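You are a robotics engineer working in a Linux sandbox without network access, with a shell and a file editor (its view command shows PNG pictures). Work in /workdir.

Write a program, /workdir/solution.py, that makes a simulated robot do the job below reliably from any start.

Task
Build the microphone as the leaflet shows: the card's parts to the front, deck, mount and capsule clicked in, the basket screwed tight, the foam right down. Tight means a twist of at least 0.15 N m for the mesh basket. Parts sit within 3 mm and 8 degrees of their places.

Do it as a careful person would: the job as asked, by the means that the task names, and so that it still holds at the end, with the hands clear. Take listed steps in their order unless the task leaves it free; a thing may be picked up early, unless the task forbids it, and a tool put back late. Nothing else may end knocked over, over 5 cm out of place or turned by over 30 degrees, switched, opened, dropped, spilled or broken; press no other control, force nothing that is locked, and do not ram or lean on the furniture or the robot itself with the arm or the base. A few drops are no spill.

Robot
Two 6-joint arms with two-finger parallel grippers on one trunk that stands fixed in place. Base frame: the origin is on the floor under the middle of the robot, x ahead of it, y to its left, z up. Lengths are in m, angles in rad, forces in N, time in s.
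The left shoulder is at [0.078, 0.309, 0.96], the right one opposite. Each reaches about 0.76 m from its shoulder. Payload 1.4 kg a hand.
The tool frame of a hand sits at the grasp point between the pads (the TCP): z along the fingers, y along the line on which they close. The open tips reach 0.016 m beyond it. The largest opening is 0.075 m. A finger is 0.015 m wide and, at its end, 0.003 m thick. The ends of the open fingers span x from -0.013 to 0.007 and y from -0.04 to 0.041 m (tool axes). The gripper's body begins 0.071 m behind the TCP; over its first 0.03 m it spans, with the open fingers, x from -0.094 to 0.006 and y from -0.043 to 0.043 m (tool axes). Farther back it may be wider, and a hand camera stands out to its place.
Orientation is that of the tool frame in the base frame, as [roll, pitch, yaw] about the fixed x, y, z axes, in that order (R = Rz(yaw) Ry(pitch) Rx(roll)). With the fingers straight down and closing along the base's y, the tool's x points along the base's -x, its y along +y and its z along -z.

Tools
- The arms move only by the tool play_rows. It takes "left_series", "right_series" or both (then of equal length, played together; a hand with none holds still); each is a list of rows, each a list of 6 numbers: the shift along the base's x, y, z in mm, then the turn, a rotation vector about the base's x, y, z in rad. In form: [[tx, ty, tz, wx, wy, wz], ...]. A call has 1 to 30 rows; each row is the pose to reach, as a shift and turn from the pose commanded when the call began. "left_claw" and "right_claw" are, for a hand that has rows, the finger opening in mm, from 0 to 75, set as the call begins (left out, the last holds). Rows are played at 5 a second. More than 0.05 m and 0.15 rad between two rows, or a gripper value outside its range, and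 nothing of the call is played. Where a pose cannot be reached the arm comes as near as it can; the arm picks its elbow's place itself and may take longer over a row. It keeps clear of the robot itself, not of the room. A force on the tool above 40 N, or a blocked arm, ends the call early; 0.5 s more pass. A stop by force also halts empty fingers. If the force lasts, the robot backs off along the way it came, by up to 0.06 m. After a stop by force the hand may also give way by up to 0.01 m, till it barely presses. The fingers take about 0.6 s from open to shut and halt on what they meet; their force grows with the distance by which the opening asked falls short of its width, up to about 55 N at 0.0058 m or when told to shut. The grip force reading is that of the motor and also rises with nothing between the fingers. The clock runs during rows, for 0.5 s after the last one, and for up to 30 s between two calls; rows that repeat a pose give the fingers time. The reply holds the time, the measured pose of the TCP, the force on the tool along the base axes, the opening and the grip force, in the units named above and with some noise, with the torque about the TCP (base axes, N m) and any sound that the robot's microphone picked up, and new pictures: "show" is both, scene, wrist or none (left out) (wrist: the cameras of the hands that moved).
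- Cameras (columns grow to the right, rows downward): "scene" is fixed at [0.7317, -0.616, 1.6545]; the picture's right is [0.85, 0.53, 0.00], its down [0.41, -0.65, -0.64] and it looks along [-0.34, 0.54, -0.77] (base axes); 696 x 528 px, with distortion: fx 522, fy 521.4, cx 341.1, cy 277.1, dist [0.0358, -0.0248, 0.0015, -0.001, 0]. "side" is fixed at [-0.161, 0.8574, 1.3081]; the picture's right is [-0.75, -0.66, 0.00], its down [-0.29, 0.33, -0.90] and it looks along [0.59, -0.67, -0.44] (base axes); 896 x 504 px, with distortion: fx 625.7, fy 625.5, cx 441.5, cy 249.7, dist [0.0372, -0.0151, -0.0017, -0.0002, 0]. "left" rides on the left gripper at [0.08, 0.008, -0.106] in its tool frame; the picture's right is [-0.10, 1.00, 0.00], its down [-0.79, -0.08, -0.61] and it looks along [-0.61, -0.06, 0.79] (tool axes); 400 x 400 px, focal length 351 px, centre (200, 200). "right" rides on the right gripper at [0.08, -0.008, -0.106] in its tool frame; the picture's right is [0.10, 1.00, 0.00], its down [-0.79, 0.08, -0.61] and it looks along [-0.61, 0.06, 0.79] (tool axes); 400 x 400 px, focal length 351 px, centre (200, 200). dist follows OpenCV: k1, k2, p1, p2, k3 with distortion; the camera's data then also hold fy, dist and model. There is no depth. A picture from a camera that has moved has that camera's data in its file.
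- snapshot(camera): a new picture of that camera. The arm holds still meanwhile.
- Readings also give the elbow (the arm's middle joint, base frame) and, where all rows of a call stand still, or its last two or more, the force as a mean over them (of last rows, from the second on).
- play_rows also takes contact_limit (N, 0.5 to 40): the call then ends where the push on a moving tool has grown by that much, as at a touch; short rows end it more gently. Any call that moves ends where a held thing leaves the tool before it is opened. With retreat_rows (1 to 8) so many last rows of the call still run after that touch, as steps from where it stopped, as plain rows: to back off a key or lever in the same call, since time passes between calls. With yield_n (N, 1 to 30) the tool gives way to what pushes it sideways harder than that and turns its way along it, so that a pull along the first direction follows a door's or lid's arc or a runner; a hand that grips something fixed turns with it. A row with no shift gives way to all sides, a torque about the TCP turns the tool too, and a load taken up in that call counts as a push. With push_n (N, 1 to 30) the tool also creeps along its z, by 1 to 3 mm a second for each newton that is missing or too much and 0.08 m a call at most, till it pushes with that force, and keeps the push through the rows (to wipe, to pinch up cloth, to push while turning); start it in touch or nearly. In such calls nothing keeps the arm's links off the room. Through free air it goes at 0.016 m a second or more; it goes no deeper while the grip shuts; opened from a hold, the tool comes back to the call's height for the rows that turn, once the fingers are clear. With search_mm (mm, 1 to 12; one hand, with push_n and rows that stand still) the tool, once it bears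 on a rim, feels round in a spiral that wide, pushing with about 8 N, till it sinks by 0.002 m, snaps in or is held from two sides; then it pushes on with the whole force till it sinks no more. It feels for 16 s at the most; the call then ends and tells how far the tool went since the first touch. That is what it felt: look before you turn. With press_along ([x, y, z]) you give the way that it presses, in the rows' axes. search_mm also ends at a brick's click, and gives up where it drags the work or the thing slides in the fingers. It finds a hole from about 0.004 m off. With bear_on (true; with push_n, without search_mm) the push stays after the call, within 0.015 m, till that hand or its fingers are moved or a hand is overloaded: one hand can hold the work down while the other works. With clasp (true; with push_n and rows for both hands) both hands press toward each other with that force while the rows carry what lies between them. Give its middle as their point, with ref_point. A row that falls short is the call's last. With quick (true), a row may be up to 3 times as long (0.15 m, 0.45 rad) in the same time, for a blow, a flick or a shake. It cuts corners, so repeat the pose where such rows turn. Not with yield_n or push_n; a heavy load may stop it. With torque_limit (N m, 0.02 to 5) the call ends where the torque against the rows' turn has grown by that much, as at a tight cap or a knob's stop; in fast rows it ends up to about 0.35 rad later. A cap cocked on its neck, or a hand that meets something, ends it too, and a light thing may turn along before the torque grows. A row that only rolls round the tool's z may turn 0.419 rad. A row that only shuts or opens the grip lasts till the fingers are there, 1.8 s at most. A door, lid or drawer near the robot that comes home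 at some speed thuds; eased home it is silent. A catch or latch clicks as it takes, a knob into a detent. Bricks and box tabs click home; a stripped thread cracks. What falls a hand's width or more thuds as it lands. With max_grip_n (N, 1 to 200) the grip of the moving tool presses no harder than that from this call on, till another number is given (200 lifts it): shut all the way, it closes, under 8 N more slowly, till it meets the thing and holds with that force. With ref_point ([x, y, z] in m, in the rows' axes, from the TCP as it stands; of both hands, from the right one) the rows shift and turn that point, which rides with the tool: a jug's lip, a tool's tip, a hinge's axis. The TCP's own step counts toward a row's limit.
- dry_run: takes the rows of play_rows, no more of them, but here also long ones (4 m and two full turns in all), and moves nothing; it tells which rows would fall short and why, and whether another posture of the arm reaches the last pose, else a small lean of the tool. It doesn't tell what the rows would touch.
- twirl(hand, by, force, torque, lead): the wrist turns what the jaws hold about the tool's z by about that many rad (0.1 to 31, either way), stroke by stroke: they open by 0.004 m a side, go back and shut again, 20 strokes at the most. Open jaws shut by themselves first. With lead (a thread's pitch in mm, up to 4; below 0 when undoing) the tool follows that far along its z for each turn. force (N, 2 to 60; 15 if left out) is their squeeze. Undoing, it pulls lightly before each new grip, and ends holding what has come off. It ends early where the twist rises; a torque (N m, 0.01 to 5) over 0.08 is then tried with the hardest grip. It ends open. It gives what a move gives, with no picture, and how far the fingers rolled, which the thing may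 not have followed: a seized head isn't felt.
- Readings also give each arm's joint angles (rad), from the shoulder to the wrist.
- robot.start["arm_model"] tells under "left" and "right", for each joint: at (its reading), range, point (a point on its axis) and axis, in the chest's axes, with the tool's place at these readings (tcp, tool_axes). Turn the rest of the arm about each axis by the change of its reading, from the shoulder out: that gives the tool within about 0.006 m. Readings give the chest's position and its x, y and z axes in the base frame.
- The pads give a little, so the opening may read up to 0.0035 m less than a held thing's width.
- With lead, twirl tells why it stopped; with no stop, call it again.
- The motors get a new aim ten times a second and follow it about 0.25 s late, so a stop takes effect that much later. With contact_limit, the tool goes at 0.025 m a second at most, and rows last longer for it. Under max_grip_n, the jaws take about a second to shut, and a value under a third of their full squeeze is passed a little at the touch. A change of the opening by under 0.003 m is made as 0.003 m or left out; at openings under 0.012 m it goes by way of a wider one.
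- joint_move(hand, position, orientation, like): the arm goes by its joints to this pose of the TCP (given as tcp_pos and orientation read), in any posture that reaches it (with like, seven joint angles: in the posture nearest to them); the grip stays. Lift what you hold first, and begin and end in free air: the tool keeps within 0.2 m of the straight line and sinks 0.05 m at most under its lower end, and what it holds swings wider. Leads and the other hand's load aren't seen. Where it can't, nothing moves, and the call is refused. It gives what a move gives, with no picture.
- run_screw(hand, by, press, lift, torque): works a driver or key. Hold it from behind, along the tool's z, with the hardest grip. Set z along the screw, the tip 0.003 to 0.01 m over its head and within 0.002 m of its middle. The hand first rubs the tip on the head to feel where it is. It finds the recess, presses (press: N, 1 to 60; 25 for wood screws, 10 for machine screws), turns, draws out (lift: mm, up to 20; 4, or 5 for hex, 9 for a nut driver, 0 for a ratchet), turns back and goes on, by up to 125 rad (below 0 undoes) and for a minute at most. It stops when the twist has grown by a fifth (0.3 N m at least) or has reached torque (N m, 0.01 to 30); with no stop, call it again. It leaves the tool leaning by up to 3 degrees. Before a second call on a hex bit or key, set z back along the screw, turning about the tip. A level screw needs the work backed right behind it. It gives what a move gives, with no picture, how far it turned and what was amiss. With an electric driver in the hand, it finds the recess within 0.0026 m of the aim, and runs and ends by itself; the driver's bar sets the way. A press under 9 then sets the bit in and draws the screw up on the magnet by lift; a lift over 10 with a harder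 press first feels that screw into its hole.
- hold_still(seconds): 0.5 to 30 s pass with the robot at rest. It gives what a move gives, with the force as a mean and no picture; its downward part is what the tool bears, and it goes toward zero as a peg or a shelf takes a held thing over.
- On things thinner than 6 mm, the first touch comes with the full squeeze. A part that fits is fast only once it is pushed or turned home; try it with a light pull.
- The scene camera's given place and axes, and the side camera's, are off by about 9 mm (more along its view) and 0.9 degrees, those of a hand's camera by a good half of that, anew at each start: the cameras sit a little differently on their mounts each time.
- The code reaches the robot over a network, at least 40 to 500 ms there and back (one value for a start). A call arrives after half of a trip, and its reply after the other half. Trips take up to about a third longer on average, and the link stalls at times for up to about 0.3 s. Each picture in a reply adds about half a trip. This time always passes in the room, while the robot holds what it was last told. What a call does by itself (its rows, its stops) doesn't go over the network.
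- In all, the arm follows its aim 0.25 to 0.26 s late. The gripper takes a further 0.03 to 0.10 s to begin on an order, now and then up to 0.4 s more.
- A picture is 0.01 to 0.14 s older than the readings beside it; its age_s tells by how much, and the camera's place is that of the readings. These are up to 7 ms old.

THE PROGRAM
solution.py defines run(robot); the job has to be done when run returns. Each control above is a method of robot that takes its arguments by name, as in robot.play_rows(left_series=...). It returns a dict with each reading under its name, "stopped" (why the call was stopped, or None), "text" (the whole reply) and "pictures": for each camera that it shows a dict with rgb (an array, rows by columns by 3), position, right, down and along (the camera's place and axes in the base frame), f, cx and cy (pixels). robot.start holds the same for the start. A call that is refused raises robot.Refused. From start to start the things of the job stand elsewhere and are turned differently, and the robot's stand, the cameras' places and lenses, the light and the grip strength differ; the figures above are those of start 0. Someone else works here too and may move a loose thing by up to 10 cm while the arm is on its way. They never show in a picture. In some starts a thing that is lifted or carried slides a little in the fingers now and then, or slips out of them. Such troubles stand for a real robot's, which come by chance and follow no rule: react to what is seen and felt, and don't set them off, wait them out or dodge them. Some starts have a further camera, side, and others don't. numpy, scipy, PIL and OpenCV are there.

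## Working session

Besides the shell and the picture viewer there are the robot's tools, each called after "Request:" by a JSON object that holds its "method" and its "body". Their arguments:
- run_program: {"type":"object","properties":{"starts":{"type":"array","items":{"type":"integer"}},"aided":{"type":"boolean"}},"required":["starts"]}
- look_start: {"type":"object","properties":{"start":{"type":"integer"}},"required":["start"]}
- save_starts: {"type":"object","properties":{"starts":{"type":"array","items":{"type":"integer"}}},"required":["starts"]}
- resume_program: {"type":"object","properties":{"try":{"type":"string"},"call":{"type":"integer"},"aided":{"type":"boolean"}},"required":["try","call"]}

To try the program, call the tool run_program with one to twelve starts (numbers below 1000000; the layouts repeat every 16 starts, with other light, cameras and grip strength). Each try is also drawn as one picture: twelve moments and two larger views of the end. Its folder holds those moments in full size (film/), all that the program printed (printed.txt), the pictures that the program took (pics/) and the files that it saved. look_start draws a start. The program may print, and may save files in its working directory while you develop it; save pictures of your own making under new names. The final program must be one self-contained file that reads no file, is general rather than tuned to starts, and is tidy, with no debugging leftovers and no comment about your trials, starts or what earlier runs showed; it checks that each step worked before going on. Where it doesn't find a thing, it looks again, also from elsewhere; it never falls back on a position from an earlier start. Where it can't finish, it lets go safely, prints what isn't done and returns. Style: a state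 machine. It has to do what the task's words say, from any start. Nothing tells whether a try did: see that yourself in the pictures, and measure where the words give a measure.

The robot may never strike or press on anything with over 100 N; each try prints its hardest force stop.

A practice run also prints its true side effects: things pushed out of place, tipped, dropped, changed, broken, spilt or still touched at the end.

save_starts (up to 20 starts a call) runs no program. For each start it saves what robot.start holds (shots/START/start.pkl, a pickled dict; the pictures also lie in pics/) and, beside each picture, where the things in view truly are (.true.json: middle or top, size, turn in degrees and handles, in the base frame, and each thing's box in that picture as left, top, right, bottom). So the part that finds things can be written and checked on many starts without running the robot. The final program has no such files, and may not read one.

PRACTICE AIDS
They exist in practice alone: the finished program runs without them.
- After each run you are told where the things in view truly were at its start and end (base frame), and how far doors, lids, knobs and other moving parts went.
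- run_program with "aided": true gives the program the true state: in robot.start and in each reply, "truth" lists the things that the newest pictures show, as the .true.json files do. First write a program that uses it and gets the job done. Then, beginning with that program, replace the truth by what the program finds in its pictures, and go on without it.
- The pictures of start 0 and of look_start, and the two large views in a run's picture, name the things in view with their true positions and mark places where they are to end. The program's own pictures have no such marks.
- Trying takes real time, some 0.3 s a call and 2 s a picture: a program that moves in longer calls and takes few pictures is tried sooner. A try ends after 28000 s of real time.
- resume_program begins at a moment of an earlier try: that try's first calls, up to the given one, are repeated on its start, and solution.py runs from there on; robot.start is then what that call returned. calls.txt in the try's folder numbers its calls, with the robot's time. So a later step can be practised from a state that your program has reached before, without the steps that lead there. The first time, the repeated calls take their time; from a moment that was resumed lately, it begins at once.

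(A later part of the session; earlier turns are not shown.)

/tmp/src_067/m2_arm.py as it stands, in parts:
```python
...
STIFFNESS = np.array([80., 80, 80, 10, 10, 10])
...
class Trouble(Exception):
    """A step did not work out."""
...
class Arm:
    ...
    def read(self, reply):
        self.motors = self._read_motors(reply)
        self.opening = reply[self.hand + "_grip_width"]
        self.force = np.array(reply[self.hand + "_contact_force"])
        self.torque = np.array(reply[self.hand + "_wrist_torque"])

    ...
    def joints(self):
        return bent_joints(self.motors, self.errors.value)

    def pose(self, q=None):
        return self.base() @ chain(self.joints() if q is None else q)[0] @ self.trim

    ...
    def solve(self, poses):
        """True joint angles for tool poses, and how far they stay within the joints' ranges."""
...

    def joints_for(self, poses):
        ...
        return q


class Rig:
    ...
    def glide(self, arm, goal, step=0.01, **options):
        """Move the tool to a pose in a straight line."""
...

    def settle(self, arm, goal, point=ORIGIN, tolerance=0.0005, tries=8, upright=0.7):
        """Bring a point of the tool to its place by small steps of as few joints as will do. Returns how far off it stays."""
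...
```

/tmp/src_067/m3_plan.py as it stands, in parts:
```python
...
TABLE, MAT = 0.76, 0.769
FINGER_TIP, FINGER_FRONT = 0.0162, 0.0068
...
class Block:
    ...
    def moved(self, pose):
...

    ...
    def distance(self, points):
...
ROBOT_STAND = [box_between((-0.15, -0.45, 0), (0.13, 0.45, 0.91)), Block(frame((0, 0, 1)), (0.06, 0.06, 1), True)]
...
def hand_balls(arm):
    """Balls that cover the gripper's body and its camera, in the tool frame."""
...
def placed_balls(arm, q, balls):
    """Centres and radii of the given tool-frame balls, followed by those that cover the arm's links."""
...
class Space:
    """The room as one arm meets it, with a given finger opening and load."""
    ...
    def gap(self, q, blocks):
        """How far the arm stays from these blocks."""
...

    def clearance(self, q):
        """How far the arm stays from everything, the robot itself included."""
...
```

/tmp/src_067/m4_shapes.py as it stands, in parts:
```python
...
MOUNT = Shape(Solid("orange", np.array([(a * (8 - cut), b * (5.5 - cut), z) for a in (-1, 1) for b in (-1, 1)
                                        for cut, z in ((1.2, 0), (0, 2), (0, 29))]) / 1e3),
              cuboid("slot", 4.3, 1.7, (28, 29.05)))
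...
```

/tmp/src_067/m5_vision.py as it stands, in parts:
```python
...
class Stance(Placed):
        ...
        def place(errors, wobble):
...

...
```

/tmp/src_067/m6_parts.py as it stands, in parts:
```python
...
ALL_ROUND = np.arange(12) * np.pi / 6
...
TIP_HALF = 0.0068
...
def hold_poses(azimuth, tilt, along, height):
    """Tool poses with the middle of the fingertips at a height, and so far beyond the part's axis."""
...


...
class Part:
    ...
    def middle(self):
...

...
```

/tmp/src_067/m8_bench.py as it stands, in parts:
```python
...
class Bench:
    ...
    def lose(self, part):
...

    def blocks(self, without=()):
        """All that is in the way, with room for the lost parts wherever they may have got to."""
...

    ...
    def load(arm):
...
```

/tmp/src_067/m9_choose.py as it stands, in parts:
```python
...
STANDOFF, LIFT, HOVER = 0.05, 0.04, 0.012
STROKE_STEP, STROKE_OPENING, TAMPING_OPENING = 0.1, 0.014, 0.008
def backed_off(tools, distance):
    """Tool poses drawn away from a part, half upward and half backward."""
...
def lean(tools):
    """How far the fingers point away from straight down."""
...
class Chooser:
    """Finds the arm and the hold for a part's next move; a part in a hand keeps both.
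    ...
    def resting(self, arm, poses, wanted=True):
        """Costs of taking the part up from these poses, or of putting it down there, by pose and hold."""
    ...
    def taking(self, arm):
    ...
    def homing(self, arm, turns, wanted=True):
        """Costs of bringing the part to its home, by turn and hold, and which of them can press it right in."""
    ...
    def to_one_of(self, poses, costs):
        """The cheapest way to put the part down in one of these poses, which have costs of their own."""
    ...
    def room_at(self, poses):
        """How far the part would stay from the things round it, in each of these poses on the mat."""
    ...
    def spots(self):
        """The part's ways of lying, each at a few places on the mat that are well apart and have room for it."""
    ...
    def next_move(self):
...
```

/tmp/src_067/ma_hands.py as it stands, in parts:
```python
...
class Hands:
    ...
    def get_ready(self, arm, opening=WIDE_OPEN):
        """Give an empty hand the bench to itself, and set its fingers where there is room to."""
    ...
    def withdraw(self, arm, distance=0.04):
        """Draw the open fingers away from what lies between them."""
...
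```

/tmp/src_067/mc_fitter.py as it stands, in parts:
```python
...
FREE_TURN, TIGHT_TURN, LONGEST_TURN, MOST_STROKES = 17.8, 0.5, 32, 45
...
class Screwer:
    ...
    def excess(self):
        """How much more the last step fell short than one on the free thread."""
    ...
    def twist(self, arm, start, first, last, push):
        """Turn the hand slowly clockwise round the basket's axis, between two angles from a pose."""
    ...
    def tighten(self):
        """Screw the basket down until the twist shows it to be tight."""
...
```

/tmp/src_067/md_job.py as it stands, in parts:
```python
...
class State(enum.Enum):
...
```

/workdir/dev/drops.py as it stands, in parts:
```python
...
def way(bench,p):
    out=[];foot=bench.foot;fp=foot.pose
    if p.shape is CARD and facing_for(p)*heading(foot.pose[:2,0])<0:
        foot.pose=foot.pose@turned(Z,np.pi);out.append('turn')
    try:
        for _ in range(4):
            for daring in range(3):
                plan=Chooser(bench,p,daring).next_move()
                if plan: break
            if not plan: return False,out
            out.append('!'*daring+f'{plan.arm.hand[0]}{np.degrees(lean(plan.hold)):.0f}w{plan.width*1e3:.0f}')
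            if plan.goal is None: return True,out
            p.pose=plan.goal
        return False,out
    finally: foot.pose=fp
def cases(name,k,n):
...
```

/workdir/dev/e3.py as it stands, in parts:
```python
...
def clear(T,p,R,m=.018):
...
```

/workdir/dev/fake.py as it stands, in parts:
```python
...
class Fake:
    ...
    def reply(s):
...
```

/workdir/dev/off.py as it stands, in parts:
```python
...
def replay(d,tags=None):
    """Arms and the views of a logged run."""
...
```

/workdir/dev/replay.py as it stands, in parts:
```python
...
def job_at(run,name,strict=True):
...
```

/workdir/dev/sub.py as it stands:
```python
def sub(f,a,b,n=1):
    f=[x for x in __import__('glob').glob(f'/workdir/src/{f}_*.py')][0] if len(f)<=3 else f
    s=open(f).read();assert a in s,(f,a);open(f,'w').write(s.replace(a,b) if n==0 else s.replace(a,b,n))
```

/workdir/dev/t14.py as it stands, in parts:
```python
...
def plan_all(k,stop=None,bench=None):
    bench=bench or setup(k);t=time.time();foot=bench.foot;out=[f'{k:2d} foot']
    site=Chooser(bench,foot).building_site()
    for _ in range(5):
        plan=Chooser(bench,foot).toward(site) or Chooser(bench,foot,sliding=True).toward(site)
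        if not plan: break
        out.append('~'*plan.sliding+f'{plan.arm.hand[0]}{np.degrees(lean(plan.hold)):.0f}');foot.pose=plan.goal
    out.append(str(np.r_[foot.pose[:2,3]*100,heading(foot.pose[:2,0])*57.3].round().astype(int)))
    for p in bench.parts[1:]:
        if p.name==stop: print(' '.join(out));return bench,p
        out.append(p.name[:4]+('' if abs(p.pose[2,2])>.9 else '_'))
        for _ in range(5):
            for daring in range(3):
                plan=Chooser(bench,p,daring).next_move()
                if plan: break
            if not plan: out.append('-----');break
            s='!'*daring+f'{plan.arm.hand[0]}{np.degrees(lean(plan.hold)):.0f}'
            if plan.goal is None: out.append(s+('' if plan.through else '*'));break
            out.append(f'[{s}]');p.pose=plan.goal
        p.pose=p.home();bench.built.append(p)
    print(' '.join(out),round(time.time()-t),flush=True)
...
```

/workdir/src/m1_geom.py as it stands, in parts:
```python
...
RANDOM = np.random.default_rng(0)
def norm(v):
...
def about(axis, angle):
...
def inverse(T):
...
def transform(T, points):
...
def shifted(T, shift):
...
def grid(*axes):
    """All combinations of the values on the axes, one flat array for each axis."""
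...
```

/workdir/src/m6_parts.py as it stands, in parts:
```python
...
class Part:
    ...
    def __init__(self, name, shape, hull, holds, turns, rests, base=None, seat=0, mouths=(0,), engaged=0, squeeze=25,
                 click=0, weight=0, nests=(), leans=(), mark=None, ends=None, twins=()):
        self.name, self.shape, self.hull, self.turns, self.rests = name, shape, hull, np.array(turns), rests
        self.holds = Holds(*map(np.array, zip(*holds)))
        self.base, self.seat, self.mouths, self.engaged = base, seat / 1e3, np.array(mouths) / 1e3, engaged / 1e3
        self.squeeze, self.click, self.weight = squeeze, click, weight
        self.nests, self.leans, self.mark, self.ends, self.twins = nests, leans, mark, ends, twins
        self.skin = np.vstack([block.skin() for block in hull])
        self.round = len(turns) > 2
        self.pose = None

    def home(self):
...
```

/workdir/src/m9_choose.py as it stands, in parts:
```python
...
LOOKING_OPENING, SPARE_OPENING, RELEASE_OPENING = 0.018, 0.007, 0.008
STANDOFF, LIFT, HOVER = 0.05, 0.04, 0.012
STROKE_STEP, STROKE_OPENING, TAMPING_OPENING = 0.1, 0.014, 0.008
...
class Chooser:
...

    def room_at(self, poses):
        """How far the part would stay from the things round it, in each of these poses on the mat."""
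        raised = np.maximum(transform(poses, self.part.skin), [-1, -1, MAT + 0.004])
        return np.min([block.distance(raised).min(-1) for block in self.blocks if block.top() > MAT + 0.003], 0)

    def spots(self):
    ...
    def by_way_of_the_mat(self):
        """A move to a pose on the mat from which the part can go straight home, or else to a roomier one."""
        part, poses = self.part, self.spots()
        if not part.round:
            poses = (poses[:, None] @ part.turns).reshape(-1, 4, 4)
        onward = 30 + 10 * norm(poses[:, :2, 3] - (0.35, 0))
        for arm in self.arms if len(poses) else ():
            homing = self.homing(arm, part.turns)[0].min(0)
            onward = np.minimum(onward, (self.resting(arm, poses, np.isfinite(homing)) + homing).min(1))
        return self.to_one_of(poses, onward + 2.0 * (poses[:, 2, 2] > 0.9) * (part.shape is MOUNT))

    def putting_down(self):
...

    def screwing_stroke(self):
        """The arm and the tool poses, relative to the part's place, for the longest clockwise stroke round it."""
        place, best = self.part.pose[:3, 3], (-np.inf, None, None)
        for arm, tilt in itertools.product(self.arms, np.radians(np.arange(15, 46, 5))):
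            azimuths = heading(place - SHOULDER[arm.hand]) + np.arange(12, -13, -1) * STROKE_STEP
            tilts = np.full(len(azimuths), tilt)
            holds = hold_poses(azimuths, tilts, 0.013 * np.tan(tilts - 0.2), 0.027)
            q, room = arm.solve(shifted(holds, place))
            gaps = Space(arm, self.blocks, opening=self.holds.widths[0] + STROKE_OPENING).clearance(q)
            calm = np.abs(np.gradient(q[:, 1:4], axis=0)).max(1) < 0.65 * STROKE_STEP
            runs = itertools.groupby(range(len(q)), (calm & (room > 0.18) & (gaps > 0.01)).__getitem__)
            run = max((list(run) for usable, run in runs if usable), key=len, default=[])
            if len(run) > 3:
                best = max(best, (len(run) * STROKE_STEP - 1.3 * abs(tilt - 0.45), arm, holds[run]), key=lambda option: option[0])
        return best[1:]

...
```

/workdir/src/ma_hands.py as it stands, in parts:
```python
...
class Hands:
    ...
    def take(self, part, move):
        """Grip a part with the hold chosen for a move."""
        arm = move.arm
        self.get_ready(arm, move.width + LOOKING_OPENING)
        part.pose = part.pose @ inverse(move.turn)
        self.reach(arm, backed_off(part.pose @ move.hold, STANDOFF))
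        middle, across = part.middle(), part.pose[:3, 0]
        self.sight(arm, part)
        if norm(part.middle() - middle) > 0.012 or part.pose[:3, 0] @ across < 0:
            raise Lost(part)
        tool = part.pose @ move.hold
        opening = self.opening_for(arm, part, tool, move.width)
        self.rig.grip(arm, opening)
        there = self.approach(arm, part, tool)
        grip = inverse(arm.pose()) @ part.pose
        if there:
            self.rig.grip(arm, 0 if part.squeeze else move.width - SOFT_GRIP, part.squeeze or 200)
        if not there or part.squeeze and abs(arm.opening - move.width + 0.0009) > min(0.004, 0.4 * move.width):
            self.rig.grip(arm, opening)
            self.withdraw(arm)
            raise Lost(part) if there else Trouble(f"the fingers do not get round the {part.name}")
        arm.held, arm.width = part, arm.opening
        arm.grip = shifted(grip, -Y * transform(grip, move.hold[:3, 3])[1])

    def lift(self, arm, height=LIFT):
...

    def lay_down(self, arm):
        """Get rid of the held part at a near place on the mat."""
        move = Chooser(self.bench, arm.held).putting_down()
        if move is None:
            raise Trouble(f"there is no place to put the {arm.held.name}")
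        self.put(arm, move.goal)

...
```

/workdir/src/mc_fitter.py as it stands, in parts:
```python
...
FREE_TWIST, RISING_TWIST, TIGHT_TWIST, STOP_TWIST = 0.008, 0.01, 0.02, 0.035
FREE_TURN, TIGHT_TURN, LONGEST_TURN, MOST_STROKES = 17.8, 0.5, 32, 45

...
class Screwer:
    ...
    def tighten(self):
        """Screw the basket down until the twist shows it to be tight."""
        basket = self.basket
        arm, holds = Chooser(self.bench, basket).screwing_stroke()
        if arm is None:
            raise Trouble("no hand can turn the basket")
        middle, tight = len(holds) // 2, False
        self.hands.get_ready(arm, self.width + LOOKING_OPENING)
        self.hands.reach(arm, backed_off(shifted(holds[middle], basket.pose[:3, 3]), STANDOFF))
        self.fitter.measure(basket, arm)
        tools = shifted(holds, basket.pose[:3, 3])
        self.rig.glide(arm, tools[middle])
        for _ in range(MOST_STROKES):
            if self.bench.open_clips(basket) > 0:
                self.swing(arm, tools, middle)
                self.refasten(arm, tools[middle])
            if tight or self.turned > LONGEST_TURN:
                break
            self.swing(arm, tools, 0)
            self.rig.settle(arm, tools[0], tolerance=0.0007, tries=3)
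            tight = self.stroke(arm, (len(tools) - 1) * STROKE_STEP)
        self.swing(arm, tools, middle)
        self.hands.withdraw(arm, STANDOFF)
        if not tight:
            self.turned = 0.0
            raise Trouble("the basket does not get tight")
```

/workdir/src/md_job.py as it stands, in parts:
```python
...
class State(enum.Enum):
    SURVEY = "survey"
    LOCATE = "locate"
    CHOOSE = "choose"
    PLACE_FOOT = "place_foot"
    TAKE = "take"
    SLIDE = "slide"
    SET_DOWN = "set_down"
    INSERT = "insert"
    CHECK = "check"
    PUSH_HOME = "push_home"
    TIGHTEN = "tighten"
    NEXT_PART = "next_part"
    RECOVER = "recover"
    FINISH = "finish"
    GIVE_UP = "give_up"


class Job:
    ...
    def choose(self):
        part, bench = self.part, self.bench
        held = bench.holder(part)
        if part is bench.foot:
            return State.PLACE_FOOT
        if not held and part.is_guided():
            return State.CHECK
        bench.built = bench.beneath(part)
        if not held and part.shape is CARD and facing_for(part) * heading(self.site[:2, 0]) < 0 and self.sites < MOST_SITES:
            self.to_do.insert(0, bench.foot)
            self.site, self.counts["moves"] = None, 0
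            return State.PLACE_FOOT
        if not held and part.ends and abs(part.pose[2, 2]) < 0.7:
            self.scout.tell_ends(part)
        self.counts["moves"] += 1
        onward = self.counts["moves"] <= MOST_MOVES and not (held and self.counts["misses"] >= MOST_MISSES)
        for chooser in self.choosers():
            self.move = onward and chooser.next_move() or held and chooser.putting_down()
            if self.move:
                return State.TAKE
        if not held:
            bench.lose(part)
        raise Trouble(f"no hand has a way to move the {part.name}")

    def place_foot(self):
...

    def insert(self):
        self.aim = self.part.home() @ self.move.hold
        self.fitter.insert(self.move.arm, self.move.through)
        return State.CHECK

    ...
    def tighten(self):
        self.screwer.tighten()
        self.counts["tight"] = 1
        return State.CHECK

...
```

```bash
cd /workdir; grep -vE "^\d* +(sink|press|lower)" runs/053_start99/trace.txt | awk '$1>=60' | cut -c1-170 | head -60; ls runs/053_start99/*.state | head -40 | xargs -n1 basename | tr '\n' ' '; grep -l "w19" runs/*/trace.txt
```

```text
60   ex  card 80/68/166 d[ 0.  -0.  -0.1 -0.   0.1 -0.1] 
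66   taken w1.4/2.4 dev[ 0.1  0.  -0.3]
67 INSERT card t213
70 INJECT drop hover card
71 HEARD thud
72 TROUBLE the card slipped out
72 RECOVER card t229
74 LOCATE card t232
85   find card agr0.18 odds-2.03 n4197 at[355.6 -11.3 932. ] up[-0.1 -0.  10. ] err[ 44.6 -84.3 152. ]
105   find card agr0.91 odds1.91 n3380 at[306.6  69.6 780.4] up[-8.7  4.9  0. ] err[-4.4 -3.4  0.4]
105 CHOOSE card t326
105 PLACE_FOOT foot t326
105   move right cost-8.0 w37 lean10 through=False goal=(array([360.6, -25.3, 769. ]), array([ 0., -0., 10.]))
105 TAKE foot t326
108   ex  foot 92/88/532 d[-0.2 -0.2 -0.   0.1  0.1 -0.3] 
123   taken w37.0/36.8 dev[ 0.   0.1 -0.9]
124 SET_DOWN foot t396
136   ex  foot 88/92/609 d[ 1.   0.9  0.1 -0.1  0.   0.3] 
136 CHOOSE foot t426
136 PLACE_FOOT foot t426
136   move right cost0.4 w37 lean10 through=False goal=(array([360.6, -25.3, 769. ]), array([ 0.,  0., 10.]))
136 TAKE foot t426
140   ex  foot 87/86/562 d[-0.5  0.1 -0.1  0.   0.   0.3] 
145   taken w37.0/36.8 dev[ 0.  -0.1  0.4]
146 SET_DOWN foot t453
155   ex  foot 93/91/585 d[ 0.2  0.4 -0.   0.1  0.  -0. ] 
155 CHOOSE foot t473
155 PLACE_FOOT foot t473
155 NEXT_PART foot t473
155 CHOOSE card t473
155   move left cost20.6 w32 lean60 through=False goal=(array([455.3,  50.1, 787.2]), array([ 0. ,  9.7, -2.4]))
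155 TAKE card t473
160   ex  card 96/94/121 d[-0.   0.1 -0.2  0.   0.1  0.2] 
167 MOVED circuit card [ 1. -2.  0.]
176 TROUBLE the fingers do not get round the card
176 RECOVER card t527
179 LOCATE card t537
190   find card agr0.85 odds1.14 n6581 at[307.3  64.6 780. ] up[-9.4  3.5  0. ] err[-4.7 -3.4  0. ]
190 CHOOSE card t573
190   move left cost24.8 w32 lean60 through=False goal=(array([455.3,  50.1, 787.2]), array([ 0. ,  9.7, -2.4]))
190 TAKE card t573
195   ex  card 100/97/115 d[ 0.1 -0.2 -0.1  0.   0.1 -0.1] 
200 MOVED circuit card [ 0. -2.  0.]
205 TROUBLE the fingers do not get round the card
205 RECOVER card t620
207 LOCATE card t624
219   find card agr0.82 odds1.06 n5848 at[307.7  62.  780.2] up[-9.6  2.9  0. ] err[-4.3 -3.   0.2]
219 CHOOSE card t672
219 TROUBLE no hand has a way to move the card
219 RECOVER card t672
221 LOCATE card t686
233   find card agr0.79 odds0.16 n7675 at[307.7  61.6 780.3] up[-9.6  2.9  0. ] err[-4.3 -3.4  0.3]
233 CHOOSE card t727
233   move left cost32.2 w32 lean70 through=False goal=(array([455.3,  50.1, 787.2]), array([ 0. ,  9.7, -2.4]))
233 TAKE card t727
237   ex  card 94/97/119 d[-0.1  0.2 -0.1 -0.   0.1 -0.1] 
241 MOVED circuit card [ 2. -3.  0.]
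246 TROUBLE the fingers do not get round the card
246 RECOVER card t771
249 LOCATE card t781
c0031_choose.state c0031_locate.state c0031_place_foot.state c0031_take.state c0046_set_down.state c0057_choose.state c0057_place_foot.state c0057_take.state c0067_insert.state c0072_recover.state c0074_locate.state c0105_choose.state c0105_place_foot.state c0105_take.state c0124_set_down.state c0136_choose.state c0136_place_foot.state c0136_take.state c0146_set_down.state c0155_choose.state c0155_place_foot.state c0155_take.state c0176_recover.state c0179_locate.state c0190_choose.state c0190_take.state c0205_recover.state c0207_locate.state c0219_choose.state c0219_recover.state c0221_locate.state c0233_choose.state c0233_take.state c0246_recover.state c0249_locate.state c0259_choose.state c0259_recover.state c0261_locate.state c0271_choose.state c0271_recover.state runs/045_start57/trace.txt
runs/052_start89/trace.txtgrep: warning: stray \ before d
```

```bash
cd /workdir; grep -nE "\.(force|torque)\b" src/* dev/trace.py; cat dev/x_card.py; sed -n '/^_arm_init/,$p' dev/trace.py; cat > /tmp/t.py <<'E'
import sys;sys.argv=['x']
exec(open('/workdir/dev/replay.py').read())
job,st=job_at('053_start99','0155_choose');p=job.part
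print(p.pose.round(3), job.bench.board[:3,3])
for d in range(3):
    m=Chooser(job.bench,p,d).next_move()
    print(d,m and (m.arm.hand,round(m.cost,1),m.width,np.degrees(lean(m.hold)),np.degrees(lean(p.pose@m.hold)),m.goal is None))
    for arm in job.rig.arms.values():
        c=Chooser(job.bench,p,d).taking(arm);print('  ',arm.hand,[(round(p.holds.widths[i]*1e3),round(np.degrees(lean(p.holds.poses[i]))),round(np.degrees(lean(p.pose@p.holds.poses[i]))),round(c[i],1)) for i in np.argsort(c)[:6] if np.isfinite(c[i])])
E
OMP_NUM_THREADS=1 python3 /tmp/t.py; sed -n '/^CARD/,/^TUBE/p' src/m4_shapes.py
```

```text
src/m2_arm.py:79:        self.force = np.array(reply[self.hand + "_contact_force"])
src/m2_arm.py:80:        self.torque = np.array(reply[self.hand + "_wrist_torque"])

_np = Job.next_part
def _stop_after_card(self):
    if self.part.name == 'card': raise Stop
    return _np(self)
Job.next_part = _stop_after_card
_arm_init = Arm.__init__
def _init(self, hand, reply):
    _arm_init(self, hand, reply if hand in (reply.get('pictures') or {}) else dict(reply, pictures={hand: dict(position=ORIGIN, right=X, down=Y, along=Z)}))
Arm.__init__ = _init
def run(robot):
    job = JOB[0] = Job(robot); TRUE.update(truth(robot.start))
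    try:
        job.run(*([restore(job, STATE)] if STATE else []))
    except Stop:
        pass
    except Exception:
        tr(traceback.format_exc()); print('CRASH', traceback.format_exc()[-150:])
    finally:
        pickle.dump(EX, open('ex.pkl', 'wb'))
        if DRAW[0]: pickle.dump(dict(start=robot.start, log=LOG, base=BASE[0]), open('log.pkl', 'wb'))
[[-0.3  0.4 -0.9  0.3]
 [-0.5  0.7  0.5  0.1]
 [ 0.8  0.5  0.   0.8]
 [ 0.   0.   0.   1. ]] [ 0.4 -0.   0.8]
0 None
   left []
   right []
1 None
   left []
   right []
2 ('left', np.float64(20.6), np.float64(0.032), np.float64(59.99999999999999), np.float64(62.751591999080034), False)
   left [(32, 60, 63, np.float64(9.2)), (32, 50, 66, np.float64(10.4)), (32, 70, 60, np.float64(19.7))]
   right []
CARD = Shape(cuboid("green", 16, 1.2, (0, 66)), cuboid("steel", 9, (-12.2, -1.2), (12, 26)),
             *(drum(material, 3.6, 30.8, 43.2, frame((x, -0.0044, 0)), 16)
               for material, x in (("yellow", -0.006), ("blue", 0.006))))
TUBE = Shape(drum("blue", 22.9, 0, 79.7), drum("any", 20.8, -0.05, 1), drum("any", 20.8, 78.7, 79.75))
```

```bash
cd /workdir; cat /tmp/d_basket.txt | head -30; cat > /tmp/t.py <<'E'
import sys;sys.argv=['x']
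exec(open('/workdir/dev/drops.py').read())
np.set_printoptions(precision=2,suppress=True)
for bench,p,j in cases('basket',1,8):
    if abs(p.middle()[0]-.579)<.002:
        for _ in range(5):
            m=Chooser(bench,p).next_move();print(m.arm.hand,m.cost,None if m.goal is None else (m.goal[:3,3],m.goal[:3,2]),flush=True)
            if m.goal is None: break
            p.pose=m.goal
        c=Chooser(bench,p)
        for arm in c.arms:
            h=c.homing(arm,p.turns)[0].min(0);print(arm.hand,sorted({(round(np.degrees(lean(p.holds.poses[i]))),round(p.holds.poses[i][2,3]*1e3)) for i in np.nonzero(np.isfinite(h))[0]}))
        break
E
OMP_NUM_THREADS=1 timeout 200 python3 /tmp/t.py
```

```text
 1 foot l40 r20 [48  0 89] card_ [l110] l90* tube l30 deck l30 moun l30 caps r30
    DEAD 1 rest 1 [ 579. -132.] up 28 room 25 r110w45 r110w45 r110w45 r110w45
    ok  1 rest 0 [ 578. -106.] up 0 room 45 r40w45
    ok  1 rest 0 [573. -17.] up 0 room 10 r40w45
    ok  1 rest 0 [546. -61.] up 0 room 5 r40w45
    ok  1 rest 1 [ 585. -117.] up 112 room 26 !!r80w45
    ok  1 rest 1 [ 559. -108.] up -86 room 30 r60w45
    ok  1 rest 1 [556. -88.] up -100 room 16 r60w45
    ok  1 rest 1 [ 562. -112.] up -169 room 43 r60w45
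 4 foot r0 [ 38 -15 -90] card r10* tube r30 deck r20 moun r10 caps_ r70*
    ok  4 rest 0 [ 497. -305.] up 0 room 51 r20w45
    ok  4 rest 0 [ 469. -314.] up 0 room 63 r20w45
    ok  4 rest 1 [ 509. -357.] up -51 room 22 r120w45 l70w45
    ok  4 rest 0 [ 472. -321.] up 0 room 66 r20w45
    ok  4 rest 1 [ 480. -361.] up 68 room 57 r80w45
    ok  4 rest 1 [ 464. -221.] up -99 room 13 r60w45
    ok  4 rest 0 [ 460. -304.] up 0 room 54 r20w45
    ok  4 rest 0 [ 459. -321.] up 0 room 54 r20w45
 7 foot r40 r20 [50 -4 93] card_ l80* tube r30 deck l40* moun_ [l100] l90* caps r30
    ok  7 rest 0 [ 546. -157.] up 0 room 47 r30w45
    ok  7 rest 1 [ 539. -129.] up -178 room 11 r50w45
    ok  7 rest 1 [ 565. -166.] up 86 room 43 r130w45 l90w45
    ok  7 rest 0 [ 550. -137.] up 0 room 31 r30w45
    ok  7 rest 0 [ 572. -155.] up 0 room 37 r30w45
    ok  7 rest 1 [ 548. -127.] up -3 room 10 r130w45 l90w45
 1 foot l40 r20 [48  0 89] card_ [l110] l90* tube l30 deck l30 moun l30 caps r30
right 33.967207022015344 (array([ 0.52, -0.11,  0.79]), array([0.87, 0.5 , 0.  ]))
right 33.72820701617861 (array([ 0.52, -0.11,  0.79]), array([0.87, 0.5 , 0.  ]))
right 33.72820701617861 (array([ 0.52, -0.11,  0.79]), array([0.87, 0.5 , 0.  ]))
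right 33.72820701617861 (array([ 0.52, -0.11,  0.79]), array([0.87, 0.5 , 0.  ]))
right 33.72820701617861 (array([ 0.52, -0.11,  0.79]), array([0.87, 0.5 , 0.  ]))
left [(40, 57), (50, 52), (50, 56), (60, 50), (70, 30), (70, 48), (80, 27), (80, 45), (90, 24), (90, 42)]
right [(30, 57), (40, 57), (50, 52), (50, 56), (60, 50), (70, 30), (70, 48), (80, 27), (80, 45), (90, 24), (90, 42)]
```

```bash
cd /workdir; python3 - <<'E'
exec(open('dev/sub.py').read())
sub('m9','''        """A move to a pose on the mat from which the part can go straight home, or else to a roomier one."""
        part, poses = self.part, self.spots()
        if not part.round:
            poses = (poses[:, None] @ part.turns).reshape(-1, 4, 4)
        onward = 30 + 10 * norm(poses[:, :2, 3] - (0.35, 0))
        for arm in self.arms if len(poses) else ():
            homing = self.homing(arm, part.turns)[0].min(0)
            onward = np.minimum(onward, (self.resting(arm, poses, np.isfinite(homing)) + homing).min(1))
        return self.to_one_of(poses, onward + 2.0 * (poses[:, 2, 2] > 0.9) * (part.shape is MOUNT))
''','''        """A move to a pose on the mat from which the part can go straight home, or else to a new one that is nearer to such."""
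        def remoteness(others):
            return 15 * cdist(poses[:, :3, 3], others[:, :3, 3]) + 4 * cdist(poses[:, :3, 2], others[:, :3, 2])

        part, poses = self.part, self.spots()
        if not part.round:
            poses = (poses[:, None] @ part.turns).reshape(-1, 4, 4)
        onward = np.full(len(poses), np.inf)
        for arm in self.arms if len(poses) else ():
            homing = self.homing(arm, part.turns)[0].min(0)
            onward = np.minimum(onward, (self.resting(arm, poses, np.isfinite(homing)) + homing).min(1))
        detour = 30 + remoteness(poses[np.isfinite(onward)]).min(1, initial=12)
        detour[remoteness(np.array([part.pose, *part.earlier_poses])).min(1) < 1.3] = np.inf
        return self.to_one_of(poses, np.minimum(onward, detour) + 2.0 * (poses[:, 2, 2] > 0.9) * (part.shape is MOUNT))
''')
sub('m6','''        self.pose = None
''','''        self.pose, self.earlier_poses = None, []
''')
E
sed -i 's/            p.pose=m.goal/            p.earlier_poses.append(p.pose);p.pose=m.goal/' /tmp/t.py; sed -i "s/;p.pose=plan.goal/;p.earlier_poses.append(p.pose);p.pose=plan.goal/" dev/t14.py; sed -i "s/            p.pose=plan.goal/            p.earlier_poses.append(p.pose);p.pose=plan.goal/;s/    out=\[\];foot=bench.foot/    out=[];p.earlier_poses=[];foot=bench.foot/" dev/drops.py; sed -i 's/range(5)/range(7)/' /tmp/t.py; OMP_NUM_THREADS=1 timeout 200 python3 /tmp/t.py
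```

```text
 1 foot l40 r20 [48  0 89] card_ [l110] l90* tube l30 deck l30 moun l30 caps r30
right 36.952196620726724 (array([ 0.53, -0.14,  0.79]), array([0.5 , 0.87, 0.  ]))
right 36.938242809351216 (array([ 0.52, -0.09,  0.79]), array([ 0.87, -0.5 ,  0.  ]))
right 36.444341095648156 (array([ 0.58, -0.21,  0.79]), array([0., 1., 0.]))
right 35.0731001625497 (array([0.52, 0.09, 0.79]), array([0.87, 0.5 , 0.  ]))
left 9.82137698784791 (array([0.46, 0.21, 0.79]), array([0.87, 0.5 , 0.  ]))
left 8.070933217730543 None
left [(40, 57), (50, 52), (50, 56), (60, 50), (70, 30), (70, 48), (80, 27), (80, 45), (90, 24), (90, 42)]
right [(30, 57), (40, 57), (50, 52), (50, 56), (60, 50), (70, 30), (70, 48), (80, 27), (80, 45), (90, 24), (90, 42)]
```

```bash
cd /workdir; python3 - <<'E'
exec(open('dev/sub.py').read())
sub('m2','''        self.force = np.array(reply[self.hand + "_contact_force"])
        self.torque = np.array(reply[self.hand + "_wrist_torque"])
''','')
sub('m9','STANDOFF, LIFT, HOVER = 0.05, 0.04, 0.012','STANDOFF, LIFT, HOVER, SHOVE = 0.05, 0.04, 0.012, 0.03')
sub('m9','''    def room_at(self, poses):
        """How far the part would stay from the things round it, in each of these poses on the mat."""
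        raised = np.maximum(transform(poses, self.part.skin), [-1, -1, MAT + 0.004])
        return np.min([block.distance(raised).min(-1) for block in self.blocks if block.top() > MAT + 0.003], 0)
''','''    def room_at(self, poses, ground=MAT):
        """How far the part would stay from the things round it, in each of these poses on the ground."""
        raised = np.maximum(transform(poses, self.part.skin), [-1, -1, ground + 0.004])
        return np.min([block.distance(raised).min(-1) for block in self.blocks if block.top() > ground + 0.003], 0)
''')
sub('m9','''    def screwing_stroke(self):''','''    def shoving(self):
        """The arm and the first and last tool pose for the fingertips to push the part, high up, toward a handier place."""
        part, middle, options = self.part, self.part.middle(), []
        points = transform(part.pose, part.shape.corners)
        ground, top = points[:, 2].min(), points[:, 2].max()
        direction, azimuth, tilt = grid(ALL_ROUND, ALL_ROUND, np.radians([0, 20, 40]))
        ways = about(Z, direction)[..., 0]
        touch = middle * [1, 1, 0] - ways * ((middle - points) @ ways.T).max(0)[:, None]
        tools = shifted(hold_poses(azimuth, tilt, 0, ground + 0.6 * (top - ground) + TIP_HALF * np.sin(tilt)), touch)
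        tools = shifted(tools, ways * np.array([-0.018, -0.018, 0, SHOVE - 0.008])[:, None, None])
        tools[0] = shifted(tools[0], Z * LIFT)
        room = self.room_at(shifted(part.pose, ways * SHOVE), ground)
        off_middle = norm(transform(inverse(self.bench.board), middle + ways * SHOVE)[:, :2] * [3, 1])
        across = np.abs((ways * part.pose[:3, 2]).sum(1))
        for arm in self.arms:
            q, reach = arm.solve(tools)
            space = Space(arm, self.blocks, opening=TAMPING_OPENING)
            gaps = np.minimum(space.clearance(q.reshape(-1, 6)).reshape(reach.shape).min(0),
                              space.gap(q[1], [block.moved(part.pose) for block in part.hull]))
            costs = 10 * off_middle - 30 * np.minimum(room, 0.03) + across + 0.5 * tilt + RANDOM.uniform(0, 0.5, len(tilt))
            costs[(reach.min(0) < 0.05) | (gaps < 0.003) | (room < 0.003)] = np.inf
            options.append((costs.min(), arm, *tools[[1, -1], costs.argmin()]))
        cost, *shove = min(options, key=lambda option: option[0])
        if np.isinf(cost):
            raise Trouble(f"no hand can shove the {part.name}")
        return shove

    def screwing_stroke(self):''')
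sub('ma','''        arm.held, arm.width = part, arm.opening
''','''        arm.held, arm.width = part, arm.opening
        part.earlier_poses.append(part.pose)
''')
sub('ma','''    def lay_down(self, arm):''','''    def shove(self, part):
        """Push a part that no hand can take, so that it comes to lie another way."""
        arm, first, last = Chooser(self.bench, part).shoving()
        self.get_ready(arm, TAMPING_OPENING)
        self.reach(arm, shifted(first, Z * LIFT))
        self.rig.glide(arm, shifted(first, Z * 0.003), 0.005)
        self.rig.settle(arm, first, Z * FINGER_TIP, 0.001, 3)
        self.rig.glide(arm, last, 0.003, free=False)
        self.withdraw(arm)

    def lay_down(self, arm):''')
sub('md','''    SET_DOWN = "set_down"
''','''    SET_DOWN = "set_down"
    SHOVE = "shove"
''')
sub('md','''        if not held:
            bench.lose(part)
        raise Trouble(f"no hand has a way to move the {part.name}")
''','''        if not held and self.counts["troubles"] and onward:
            return State.SHOVE
        if not held:
            bench.lose(part)
        raise Trouble(f"no hand has a way to move the {part.name}")
''')
sub('md','''    def insert(self):
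        self.aim''','''    def shove(self):
        try:
            self.hands.shove(self.part)
        finally:
            self.bench.lose(self.part)
        self.bench.failures.clear()
        return State.RECOVER

    def insert(self):
        self.aim''')
sub('md','''        self.screwer.tighten()
''','''        print(f"The basket is tight at about {self.screwer.tighten():.2f} N m.")
''')
sub('mc','''FREE_TURN, TIGHT_TURN,''','''WRIST_STIFFNESS = STIFFNESS[-1]
FREE_TURN, TIGHT_TURN,''')
sub('mc','''        """Screw the basket down until the twist shows it to be tight."""''','''        """Screw the basket down until the twist shows it to be tight. Returns that twist."""''')
sub('mc','''            raise Trouble("the basket does not get tight")
''','''            raise Trouble("the basket does not get tight")
        return self.excess() * STIFFNESS[-1]
''')
sub('mc','''WRIST_STIFFNESS = STIFFNESS[-1]
''','')
E
cat > /tmp/t.py <<'E'
import sys;sys.argv=['x']
exec(open('/workdir/dev/replay.py').read())
np.set_printoptions(precision=3,suppress=True)
job,st=job_at('053_start99','0155_choose');p=job.part
print(p.pose, p.middle(), job.bench.board[:3,3])
for _ in range(4):
    t=time.time();arm,a,b=Chooser(job.bench,p).shoving();print(arm.hand,transform(a,Z*FINGER_TIP),transform(b,Z*FINGER_TIP),np.degrees(lean(a)),time.time()-t)
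E
OMP_NUM_THREADS=1 python3 /tmp/t.py; grep -n "\.force\|\.torque" dev/*.py | head -3
```

```text
[[-0.258  0.418 -0.871  0.338]
 [-0.46   0.739  0.492  0.057]
 [ 0.849  0.528  0.002  0.783]
 [ 0.     0.     0.     1.   ]] [0.307 0.07  0.78 ] [ 0.396 -0.039  0.769]
left [0.262 0.095 0.786] [0.297 0.075 0.786] 0.0 1.1752831935882568
right [0.323 0.098 0.786] [0.303 0.063 0.786] 0.0 1.1719789505004883
right [0.323 0.098 0.786] [0.303 0.063 0.786] 0.0 1.2205872535705566
right [0.323 0.098 0.786] [0.303 0.063 0.786] 0.0 1.1611769199371338
dev/bias.py:14:                out.append(dict(call=i+1,hand=h,seg=seg[h],q0=q0,q=arm.motors,Q=Q,e=-jacobian(arm.motors).T@np.r_[arm.force,arm.torque]/STIFFNESS,stopped=r['stopped']))
dev/e20.py:23:        tr(name,k,'load',w*k*[1,1,1,10,10,10],'d',d*1e3,'F',arm.force,'T',arm.torque*10,deck_state(rig))
dev/e6.py:12:        hands.take(foot,plan.arm,plan.hold);z=plan.arm.pose()[2,3];print('force',plan.arm.force)
```

```bash
cd /workdir; python3 - <<'E'
exec(open('dev/sub.py').read())
sub('m9','''        across = np.abs((ways * part.pose[:3, 2]).sum(1))
''','''        lengthwise = np.abs(ways @ part.pose[:3, 2])
        merit = 30 * np.minimum(room, 0.03) - 10 * off_middle - 0.5 * tilt + (lengthwise if part.round else -lengthwise)
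''')
sub('m9','''            costs = 10 * off_middle - 30 * np.minimum(room, 0.03) + across + 0.5 * tilt + RANDOM.uniform(0, 0.5, len(tilt))
            costs[(reach.min(0) < 0.05) | (gaps < 0.003) | (room < 0.003)] = np.inf
''','''            costs = np.where((reach.min(0) > 0.05) & (gaps > 0.003) & (room > 0.003), RANDOM.uniform(0, 0.5, len(merit)) - merit, np.inf)
''')
E
./b.sh runs/053_start99/c0219_choose.state dev/x_card.py
```

```text
calls 219
```

Request:
{"method": "resume_program", "body": {"try": "053_start99", "call": 219, "aided": true}}

```text
start 99: the program ran to its end; ended at 1261 s after 181 calls; force stops 0; side effects: none; picture: runs/068_start99/film.png
truly, at the start (base frame, m): microphone foot middle [0.376, -0.025, 0.833], turned 149.0 degrees; circuit card middle [0.348, 0.095, 0.802], turned -89.0 degrees; body tube middle [0.491, -0.006, 0.809], turned 98.0 degrees; foam hood middle [0.383, -0.31, 0.801], turned -147.0 degrees; capsule deck middle [0.437, 0.187, 0.78], turned -89.0 degrees; capsule mount middle [0.337, 0.198, 0.774], turned 3.0 degrees; microphone capsule middle [0.33, -0.177, 0.774], turned 137.0 degrees; mesh basket middle [0.451, -0.168, 0.804], turned -89.0 degrees; microphone kit board middle [0.402, -0.034, 0.779], turned -89.0 degrees; cassette deck input knob middle [0.61, -0.145, 0.831], turned to 162.0 degrees (shut 0.0, open 270.0); cassette deck dub button middle [0.595, -0.075, 0.826], slid to -0.0 (shut 0.0, open 0.002); cassette deck rewind button middle [0.595, 0.085, 0.826], slid to -0.0 (shut 0.0, open 0.002); cassette deck play button middle [0.595, 0.045, 0.826], slid to -0.0 (shut 0.0, open 0.002); cassette deck forward button middle [0.595, 0.005, 0.826], slid to -0.0 (shut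 0.0, open 0.002); cassette deck stop button middle [0.595, -0.035, 0.826], slid to -0.0 (shut 0.0, open 0.002); disc writer write button middle [0.58, -0.287, 0.802], slid to -0.0 (shut 0.0, open 0.002)
truly, at the end (base frame, m): microphone foot middle [0.367, -0.021, 0.833], turned 91.0 degrees; circuit card middle [0.373, -0.02, 0.856], turned 92.0 degrees; body tube middle [0.491, -0.006, 0.809], turned 98.0 degrees; foam hood middle [0.383, -0.311, 0.801], turned -147.0 degrees; capsule deck middle [0.437, 0.186, 0.78], turned -89.0 degrees; capsule mount middle [0.337, 0.197, 0.774], turned 3.0 degrees; microphone capsule middle [0.331, -0.177, 0.774], turned 137.0 degrees; mesh basket middle [0.451, -0.168, 0.804], turned -89.0 degrees; microphone kit board middle [0.403, -0.034, 0.779], turned -89.0 degrees; microphone leaflet middle [0.429, 0.55, 0.893], turned -89.0 degrees; cassette deck forward button middle [0.595, 0.005, 0.826], slid to -0.0 (shut 0.0, open 0.002); cassette deck stop button middle [0.595, -0.035, 0.826], slid to -0.0 (shut 0.0, open 0.002); cassette deck play button middle [0.595, 0.045, 0.826], slid to -0.0 (shut 0.0, open 0.002); cassette deck dub button middle [0.595, -0.075, 0.826], slid to -0.0 (shut 0.0, open 0.002); cassette deck rewind button middle [0.595, 0.085, 0.826], slid to -0.0 (shut 0.0, open 0.002); cassette deck input knob middle [0.61, -0.145, 0.831], turned to 162.0 degrees (shut 0.0, open 270.0)
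truly, parts that move: cassette deck input knob turns from 0 (shut) to 270 (open) degrees: 162 at the start, 162 to 162 on the way, 162 at the end; cassette deck dub button slides from 0 (shut) to 2 (open) mm: -0 at the start, -0 to -0 on the way, -0 at the end; cassette deck rewind button slides from 0 (shut) to 2 (open) mm: -0 at the start, -0 to -0 on the way, -0 at the end; cassette deck play button slides from 0 (shut) to 2 (open) mm: -0 at the start, -0 to -0 on the way, -0 at the end; cassette deck forward button slides from 0 (shut) to 2 (open) mm: -0 at the start, -0 to -0 on the way, -0 at the end; cassette deck stop button slides from 0 (shut) to 2 (open) mm: -0 at the start, -0 to -0 on the way, -0 at the end; disc writer write button slides from 0 (shut) to 2 (open) mm: -0 at the start, -0 to -0 on the way, -0 at the end; cassette deck power switch turns from 0 (shut) to 50 (open) degrees: 0 at the start, 0 to 0 on the way, 0 at the end
take: a move ended early (out of reach)
take: a move ended early (out of reach)
take: a move ended early (out of reach)
```

```bash
cd /workdir; cut -c1-250 runs/068_start99/trace.txt | grep -vE "^[0-9]* +(sink|press|lower)"
```

```text
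219 CHOOSE card t672
219 SHOVE card t672
229 MOVED circuit card [-6. -8. -6.]
230 RECOVER card t714
233 LOCATE card t724
244   find card agr0.77 odds1.10 n9482 at[301.4  54.2 774.1] up[-8.6  4.5 -2.4] err[-4.6 -2.8  0.1]
244 CHOOSE card t758
244   move right cost8.9 w32 lean80 through=False goal=None
244 TAKE card t758
246 OUT out of reach, approached as far as the arm can: row 26 (row 26: the arm would meet the robot's body; short by 0.008 m and 0.122 rad)
247 TROUBLE a move ended early (out of reach)
247 RECOVER card t770
250 LOCATE card t779
262   find card agr0.79 odds0.86 n8495 at[301.4  54.2 774. ] up[-8.6  4.5 -2.4] err[-4.6 -2.8 -0. ]
262 CHOOSE card t821
262   move right cost12.9 w32 lean80 through=False goal=None
262 TAKE card t821
264 OUT out of reach, approached as far as the arm can: row 23 (row 23: the arm would meet the robot's body; short by 0.003 m and 0.035 rad)
265 TROUBLE a move ended early (out of reach)
265 RECOVER card t834
268 LOCATE card t843
280   find card agr0.24 odds-1.04 n7215 at[302.4  52.1 780.2] up[-8.1  5.9 -0. ] err[-3.6 -4.9  6.2]
302   find card agr0.87 odds1.98 n5609 at[301.4  54.3 774. ] up[-8.6  4.5 -2.4] err[-4.6 -2.7 -0. ]
302 CHOOSE card t960
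302   move right cost16.9 w32 lean80 through=False goal=None
302 TAKE card t960
305 OUT out of reach, approached as far as the arm can: row 7 (row 7: the arm would meet the robot's body; short by 0.01 m and 0.122 rad)
306 TROUBLE a move ended early (out of reach)
306 RECOVER card t978
309 LOCATE card t987
321   find card agr0.81 odds1.57 n8174 at[301.5  54.3 774. ] up[-8.6  4.6 -2.4] err[-4.5 -2.7  0. ]
321 CHOOSE card t1032
321   move right cost10.9 w32 lean110 through=False goal=(array([ 456.5, -248.6,  787.2]), array([ 0. , -9.7, -2.4]))
321 TAKE card t1032
325   ex  card 88/89/134 d[ 0.1 -0.5 -0.  -0.   0.   0.1] 
339   taken w31.1/32.0 dev[ 0.   2.8 -1. ]
341 SET_DOWN card t1080
345   ex  card 81/83/118 d[-1.8  0.4 -1.2  0.3  1.4  0.7] 
352   ex  card 84/91/133 d[-0.2  2.5 -0.1 -0.1  0.   0.2] 
352 CHOOSE card t1141
352   move right cost8.8 w32 lean70 through=False goal=None
352 TAKE card t1141
356   ex  card 98/98/123 d[ 0.  -0.2 -0.1  0.  -0.  -0.1] 
364   taken w31.1/32.0 dev[ 0.  -0.1 -0.4]
365 INSERT card t1170
369   ex  card 92/69/207 85/74/419 d[ 0.7 -0.1  0.1 -0.8 -0.3 -0.7] off[ 0.1  2.5 88. ][-0.4 -0.   0.7] TRUE xy[3. 5.] z142 yaw1 tilt1
380   ex  card 89/70/208 91/80/441 d[-0.1  0.1  0.3  0.9 -0.   0.7] off[ 5.6 -0.6 77.7][-0.1 -0.7  0.5] TRUE xy[6. 5.] z131 yaw0 tilt1
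390   ex  card 88/70/195 91/81/437 d[-0.   0.1  0.1  0.3 -0.1  0.3] off[ 0.2  0.4 75.3][ 0.6 -0.2 -0.6] TRUE xy[5. 0.] z129 yaw0 tilt1
395 CHECK card t1245
400   ex T card 70/83/40 95/95/534 d[  0.2   0.1 -57.5  -0.7  -0.5   0.4] off[-0.7 -1.  -0.1][-0.6  0.8 -0.2] TRUE xy[6. 1.] z54 yaw1 tilt0
```

```bash
cd /workdir; grep -h "robot's body" runs/*/trace.txt | wc -l; grep -l "robot's body" runs/*/trace.txt; cat > /tmp/t.py <<'E'
import sys;sys.argv=['x']
exec(open('/workdir/dev/replay.py').read())
np.set_printoptions(precision=3,suppress=True,linewidth=150)
job,st=job_at('068_start99','0244_take');p=job.part;m=job.move;arm=m.arm
tool=backed_off(p.pose@inverse(m.turn)@m.hold,STANDOFF);q=arm.joints_for(tool);print(q,tool[:3,3],tool[:3,2],tool[:3,0])
c,r=placed_balls(arm,q,hand_balls(arm));print(np.c_[c,r][-20:])
print([ (b.distance(c)-r).min() for b in ROBOT_STAND], Space(arm,job.bench.blocks()).clearance(q[None]))
d=pickle.load(open('/workdir/runs/068_start99/log.pkl','rb'))
for n in (246,264,305):
    rp=d['log'][n-1-d['base']]['reply'];print(rp['right_tcp_pos'],rp['right_joint angles'],rp['right_elbow'])
    arm.read(rp);c,r=placed_balls(arm,arm.joints(),hand_balls(arm));print([((b.distance(c)-r).min().round(3),c[(b.distance(c)-r).argmin()]) for b in ROBOT_STAND])
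E
OMP_NUM_THREADS=1 python3 /tmp/t.py; ls runs/068_start99/film
```

```text
15
runs/030_start3/trace.txt
runs/038_start3/trace.txt
runs/044_start46/trace.txt
runs/059_start83/trace.txt
runs/068_start99/trace.txt
[ 1.276  0.774  1.461  0.994  0.394 -1.363] [0.289 0.061 0.838] [ 0.36  -0.191 -0.913] [ 0.807 -0.427  0.408]
[[ 0.212  0.102  0.925  0.042]
 [ 0.199  0.108  0.957  0.042]
 [ 0.322  0.054  0.979  0.028]
 [ 0.24   0.087  0.95   0.015]
 [ 0.26   0.079  0.957  0.015]
 [ 0.281  0.071  0.964  0.015]
 [ 0.301  0.063  0.972  0.015]
 [ 0.09  -0.226  1.016  0.05 ]
 [ 0.102 -0.185  1.061  0.05 ]
 [ 0.114 -0.143  1.105  0.05 ]
 [ 0.125 -0.102  1.149  0.05 ]
 [ 0.135 -0.067  1.196  0.05 ]
 [ 0.147 -0.03   1.166  0.046]
 [ 0.159  0.007  1.136  0.046]
 [ 0.171  0.044  1.106  0.046]
 [ 0.182  0.081  1.076  0.046]
 [ 0.194  0.118  1.046  0.046]
 [ 0.213  0.174  0.967  0.042]
 [ 0.213  0.176  0.989  0.042]
 [ 0.194  0.111  0.972  0.043]]
[np.float64(0.03385801419196795), np.float64(0.04089766730781032)] [0.004]
[0.277, 0.0824, 0.8574] [1.292, 0.723, 0.0, 1.45, 0.918, 1.969, -1.25] [0.1143, -0.1129, 1.158]
[(np.float64(0.038), array([0.185, 0.089, 0.884])), (np.float64(0.046), array([ 0.137, -0.075,  1.203]))]
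[0.2766, 0.082, 0.8572] [1.29, 0.728, 0.0, 1.438, 0.93, 1.965, -1.229] [0.1142, -0.112, 1.1569]
[(np.float64(0.038), array([0.185, 0.091, 0.884])), (np.float64(0.046), array([ 0.137, -0.074,  1.203]))]
[0.2791, 0.0799, 0.8639] [1.279, 0.703, 0.0, 1.449, 0.923, 1.96, -1.197] [0.1151, -0.1168, 1.161]
[(np.float64(0.041), array([0.188, 0.091, 0.891])), (np.float64(0.05), array([ 0.138, -0.08 ,  1.207]))]
00_0s.png
01_41s.png
02_80s.png
03_137s.png
04_202s.png
05_288s.png
06_425s.png
07_590s.png
08_820s.png
09_960s.png
10_1129s.png
11_1261s.png
```

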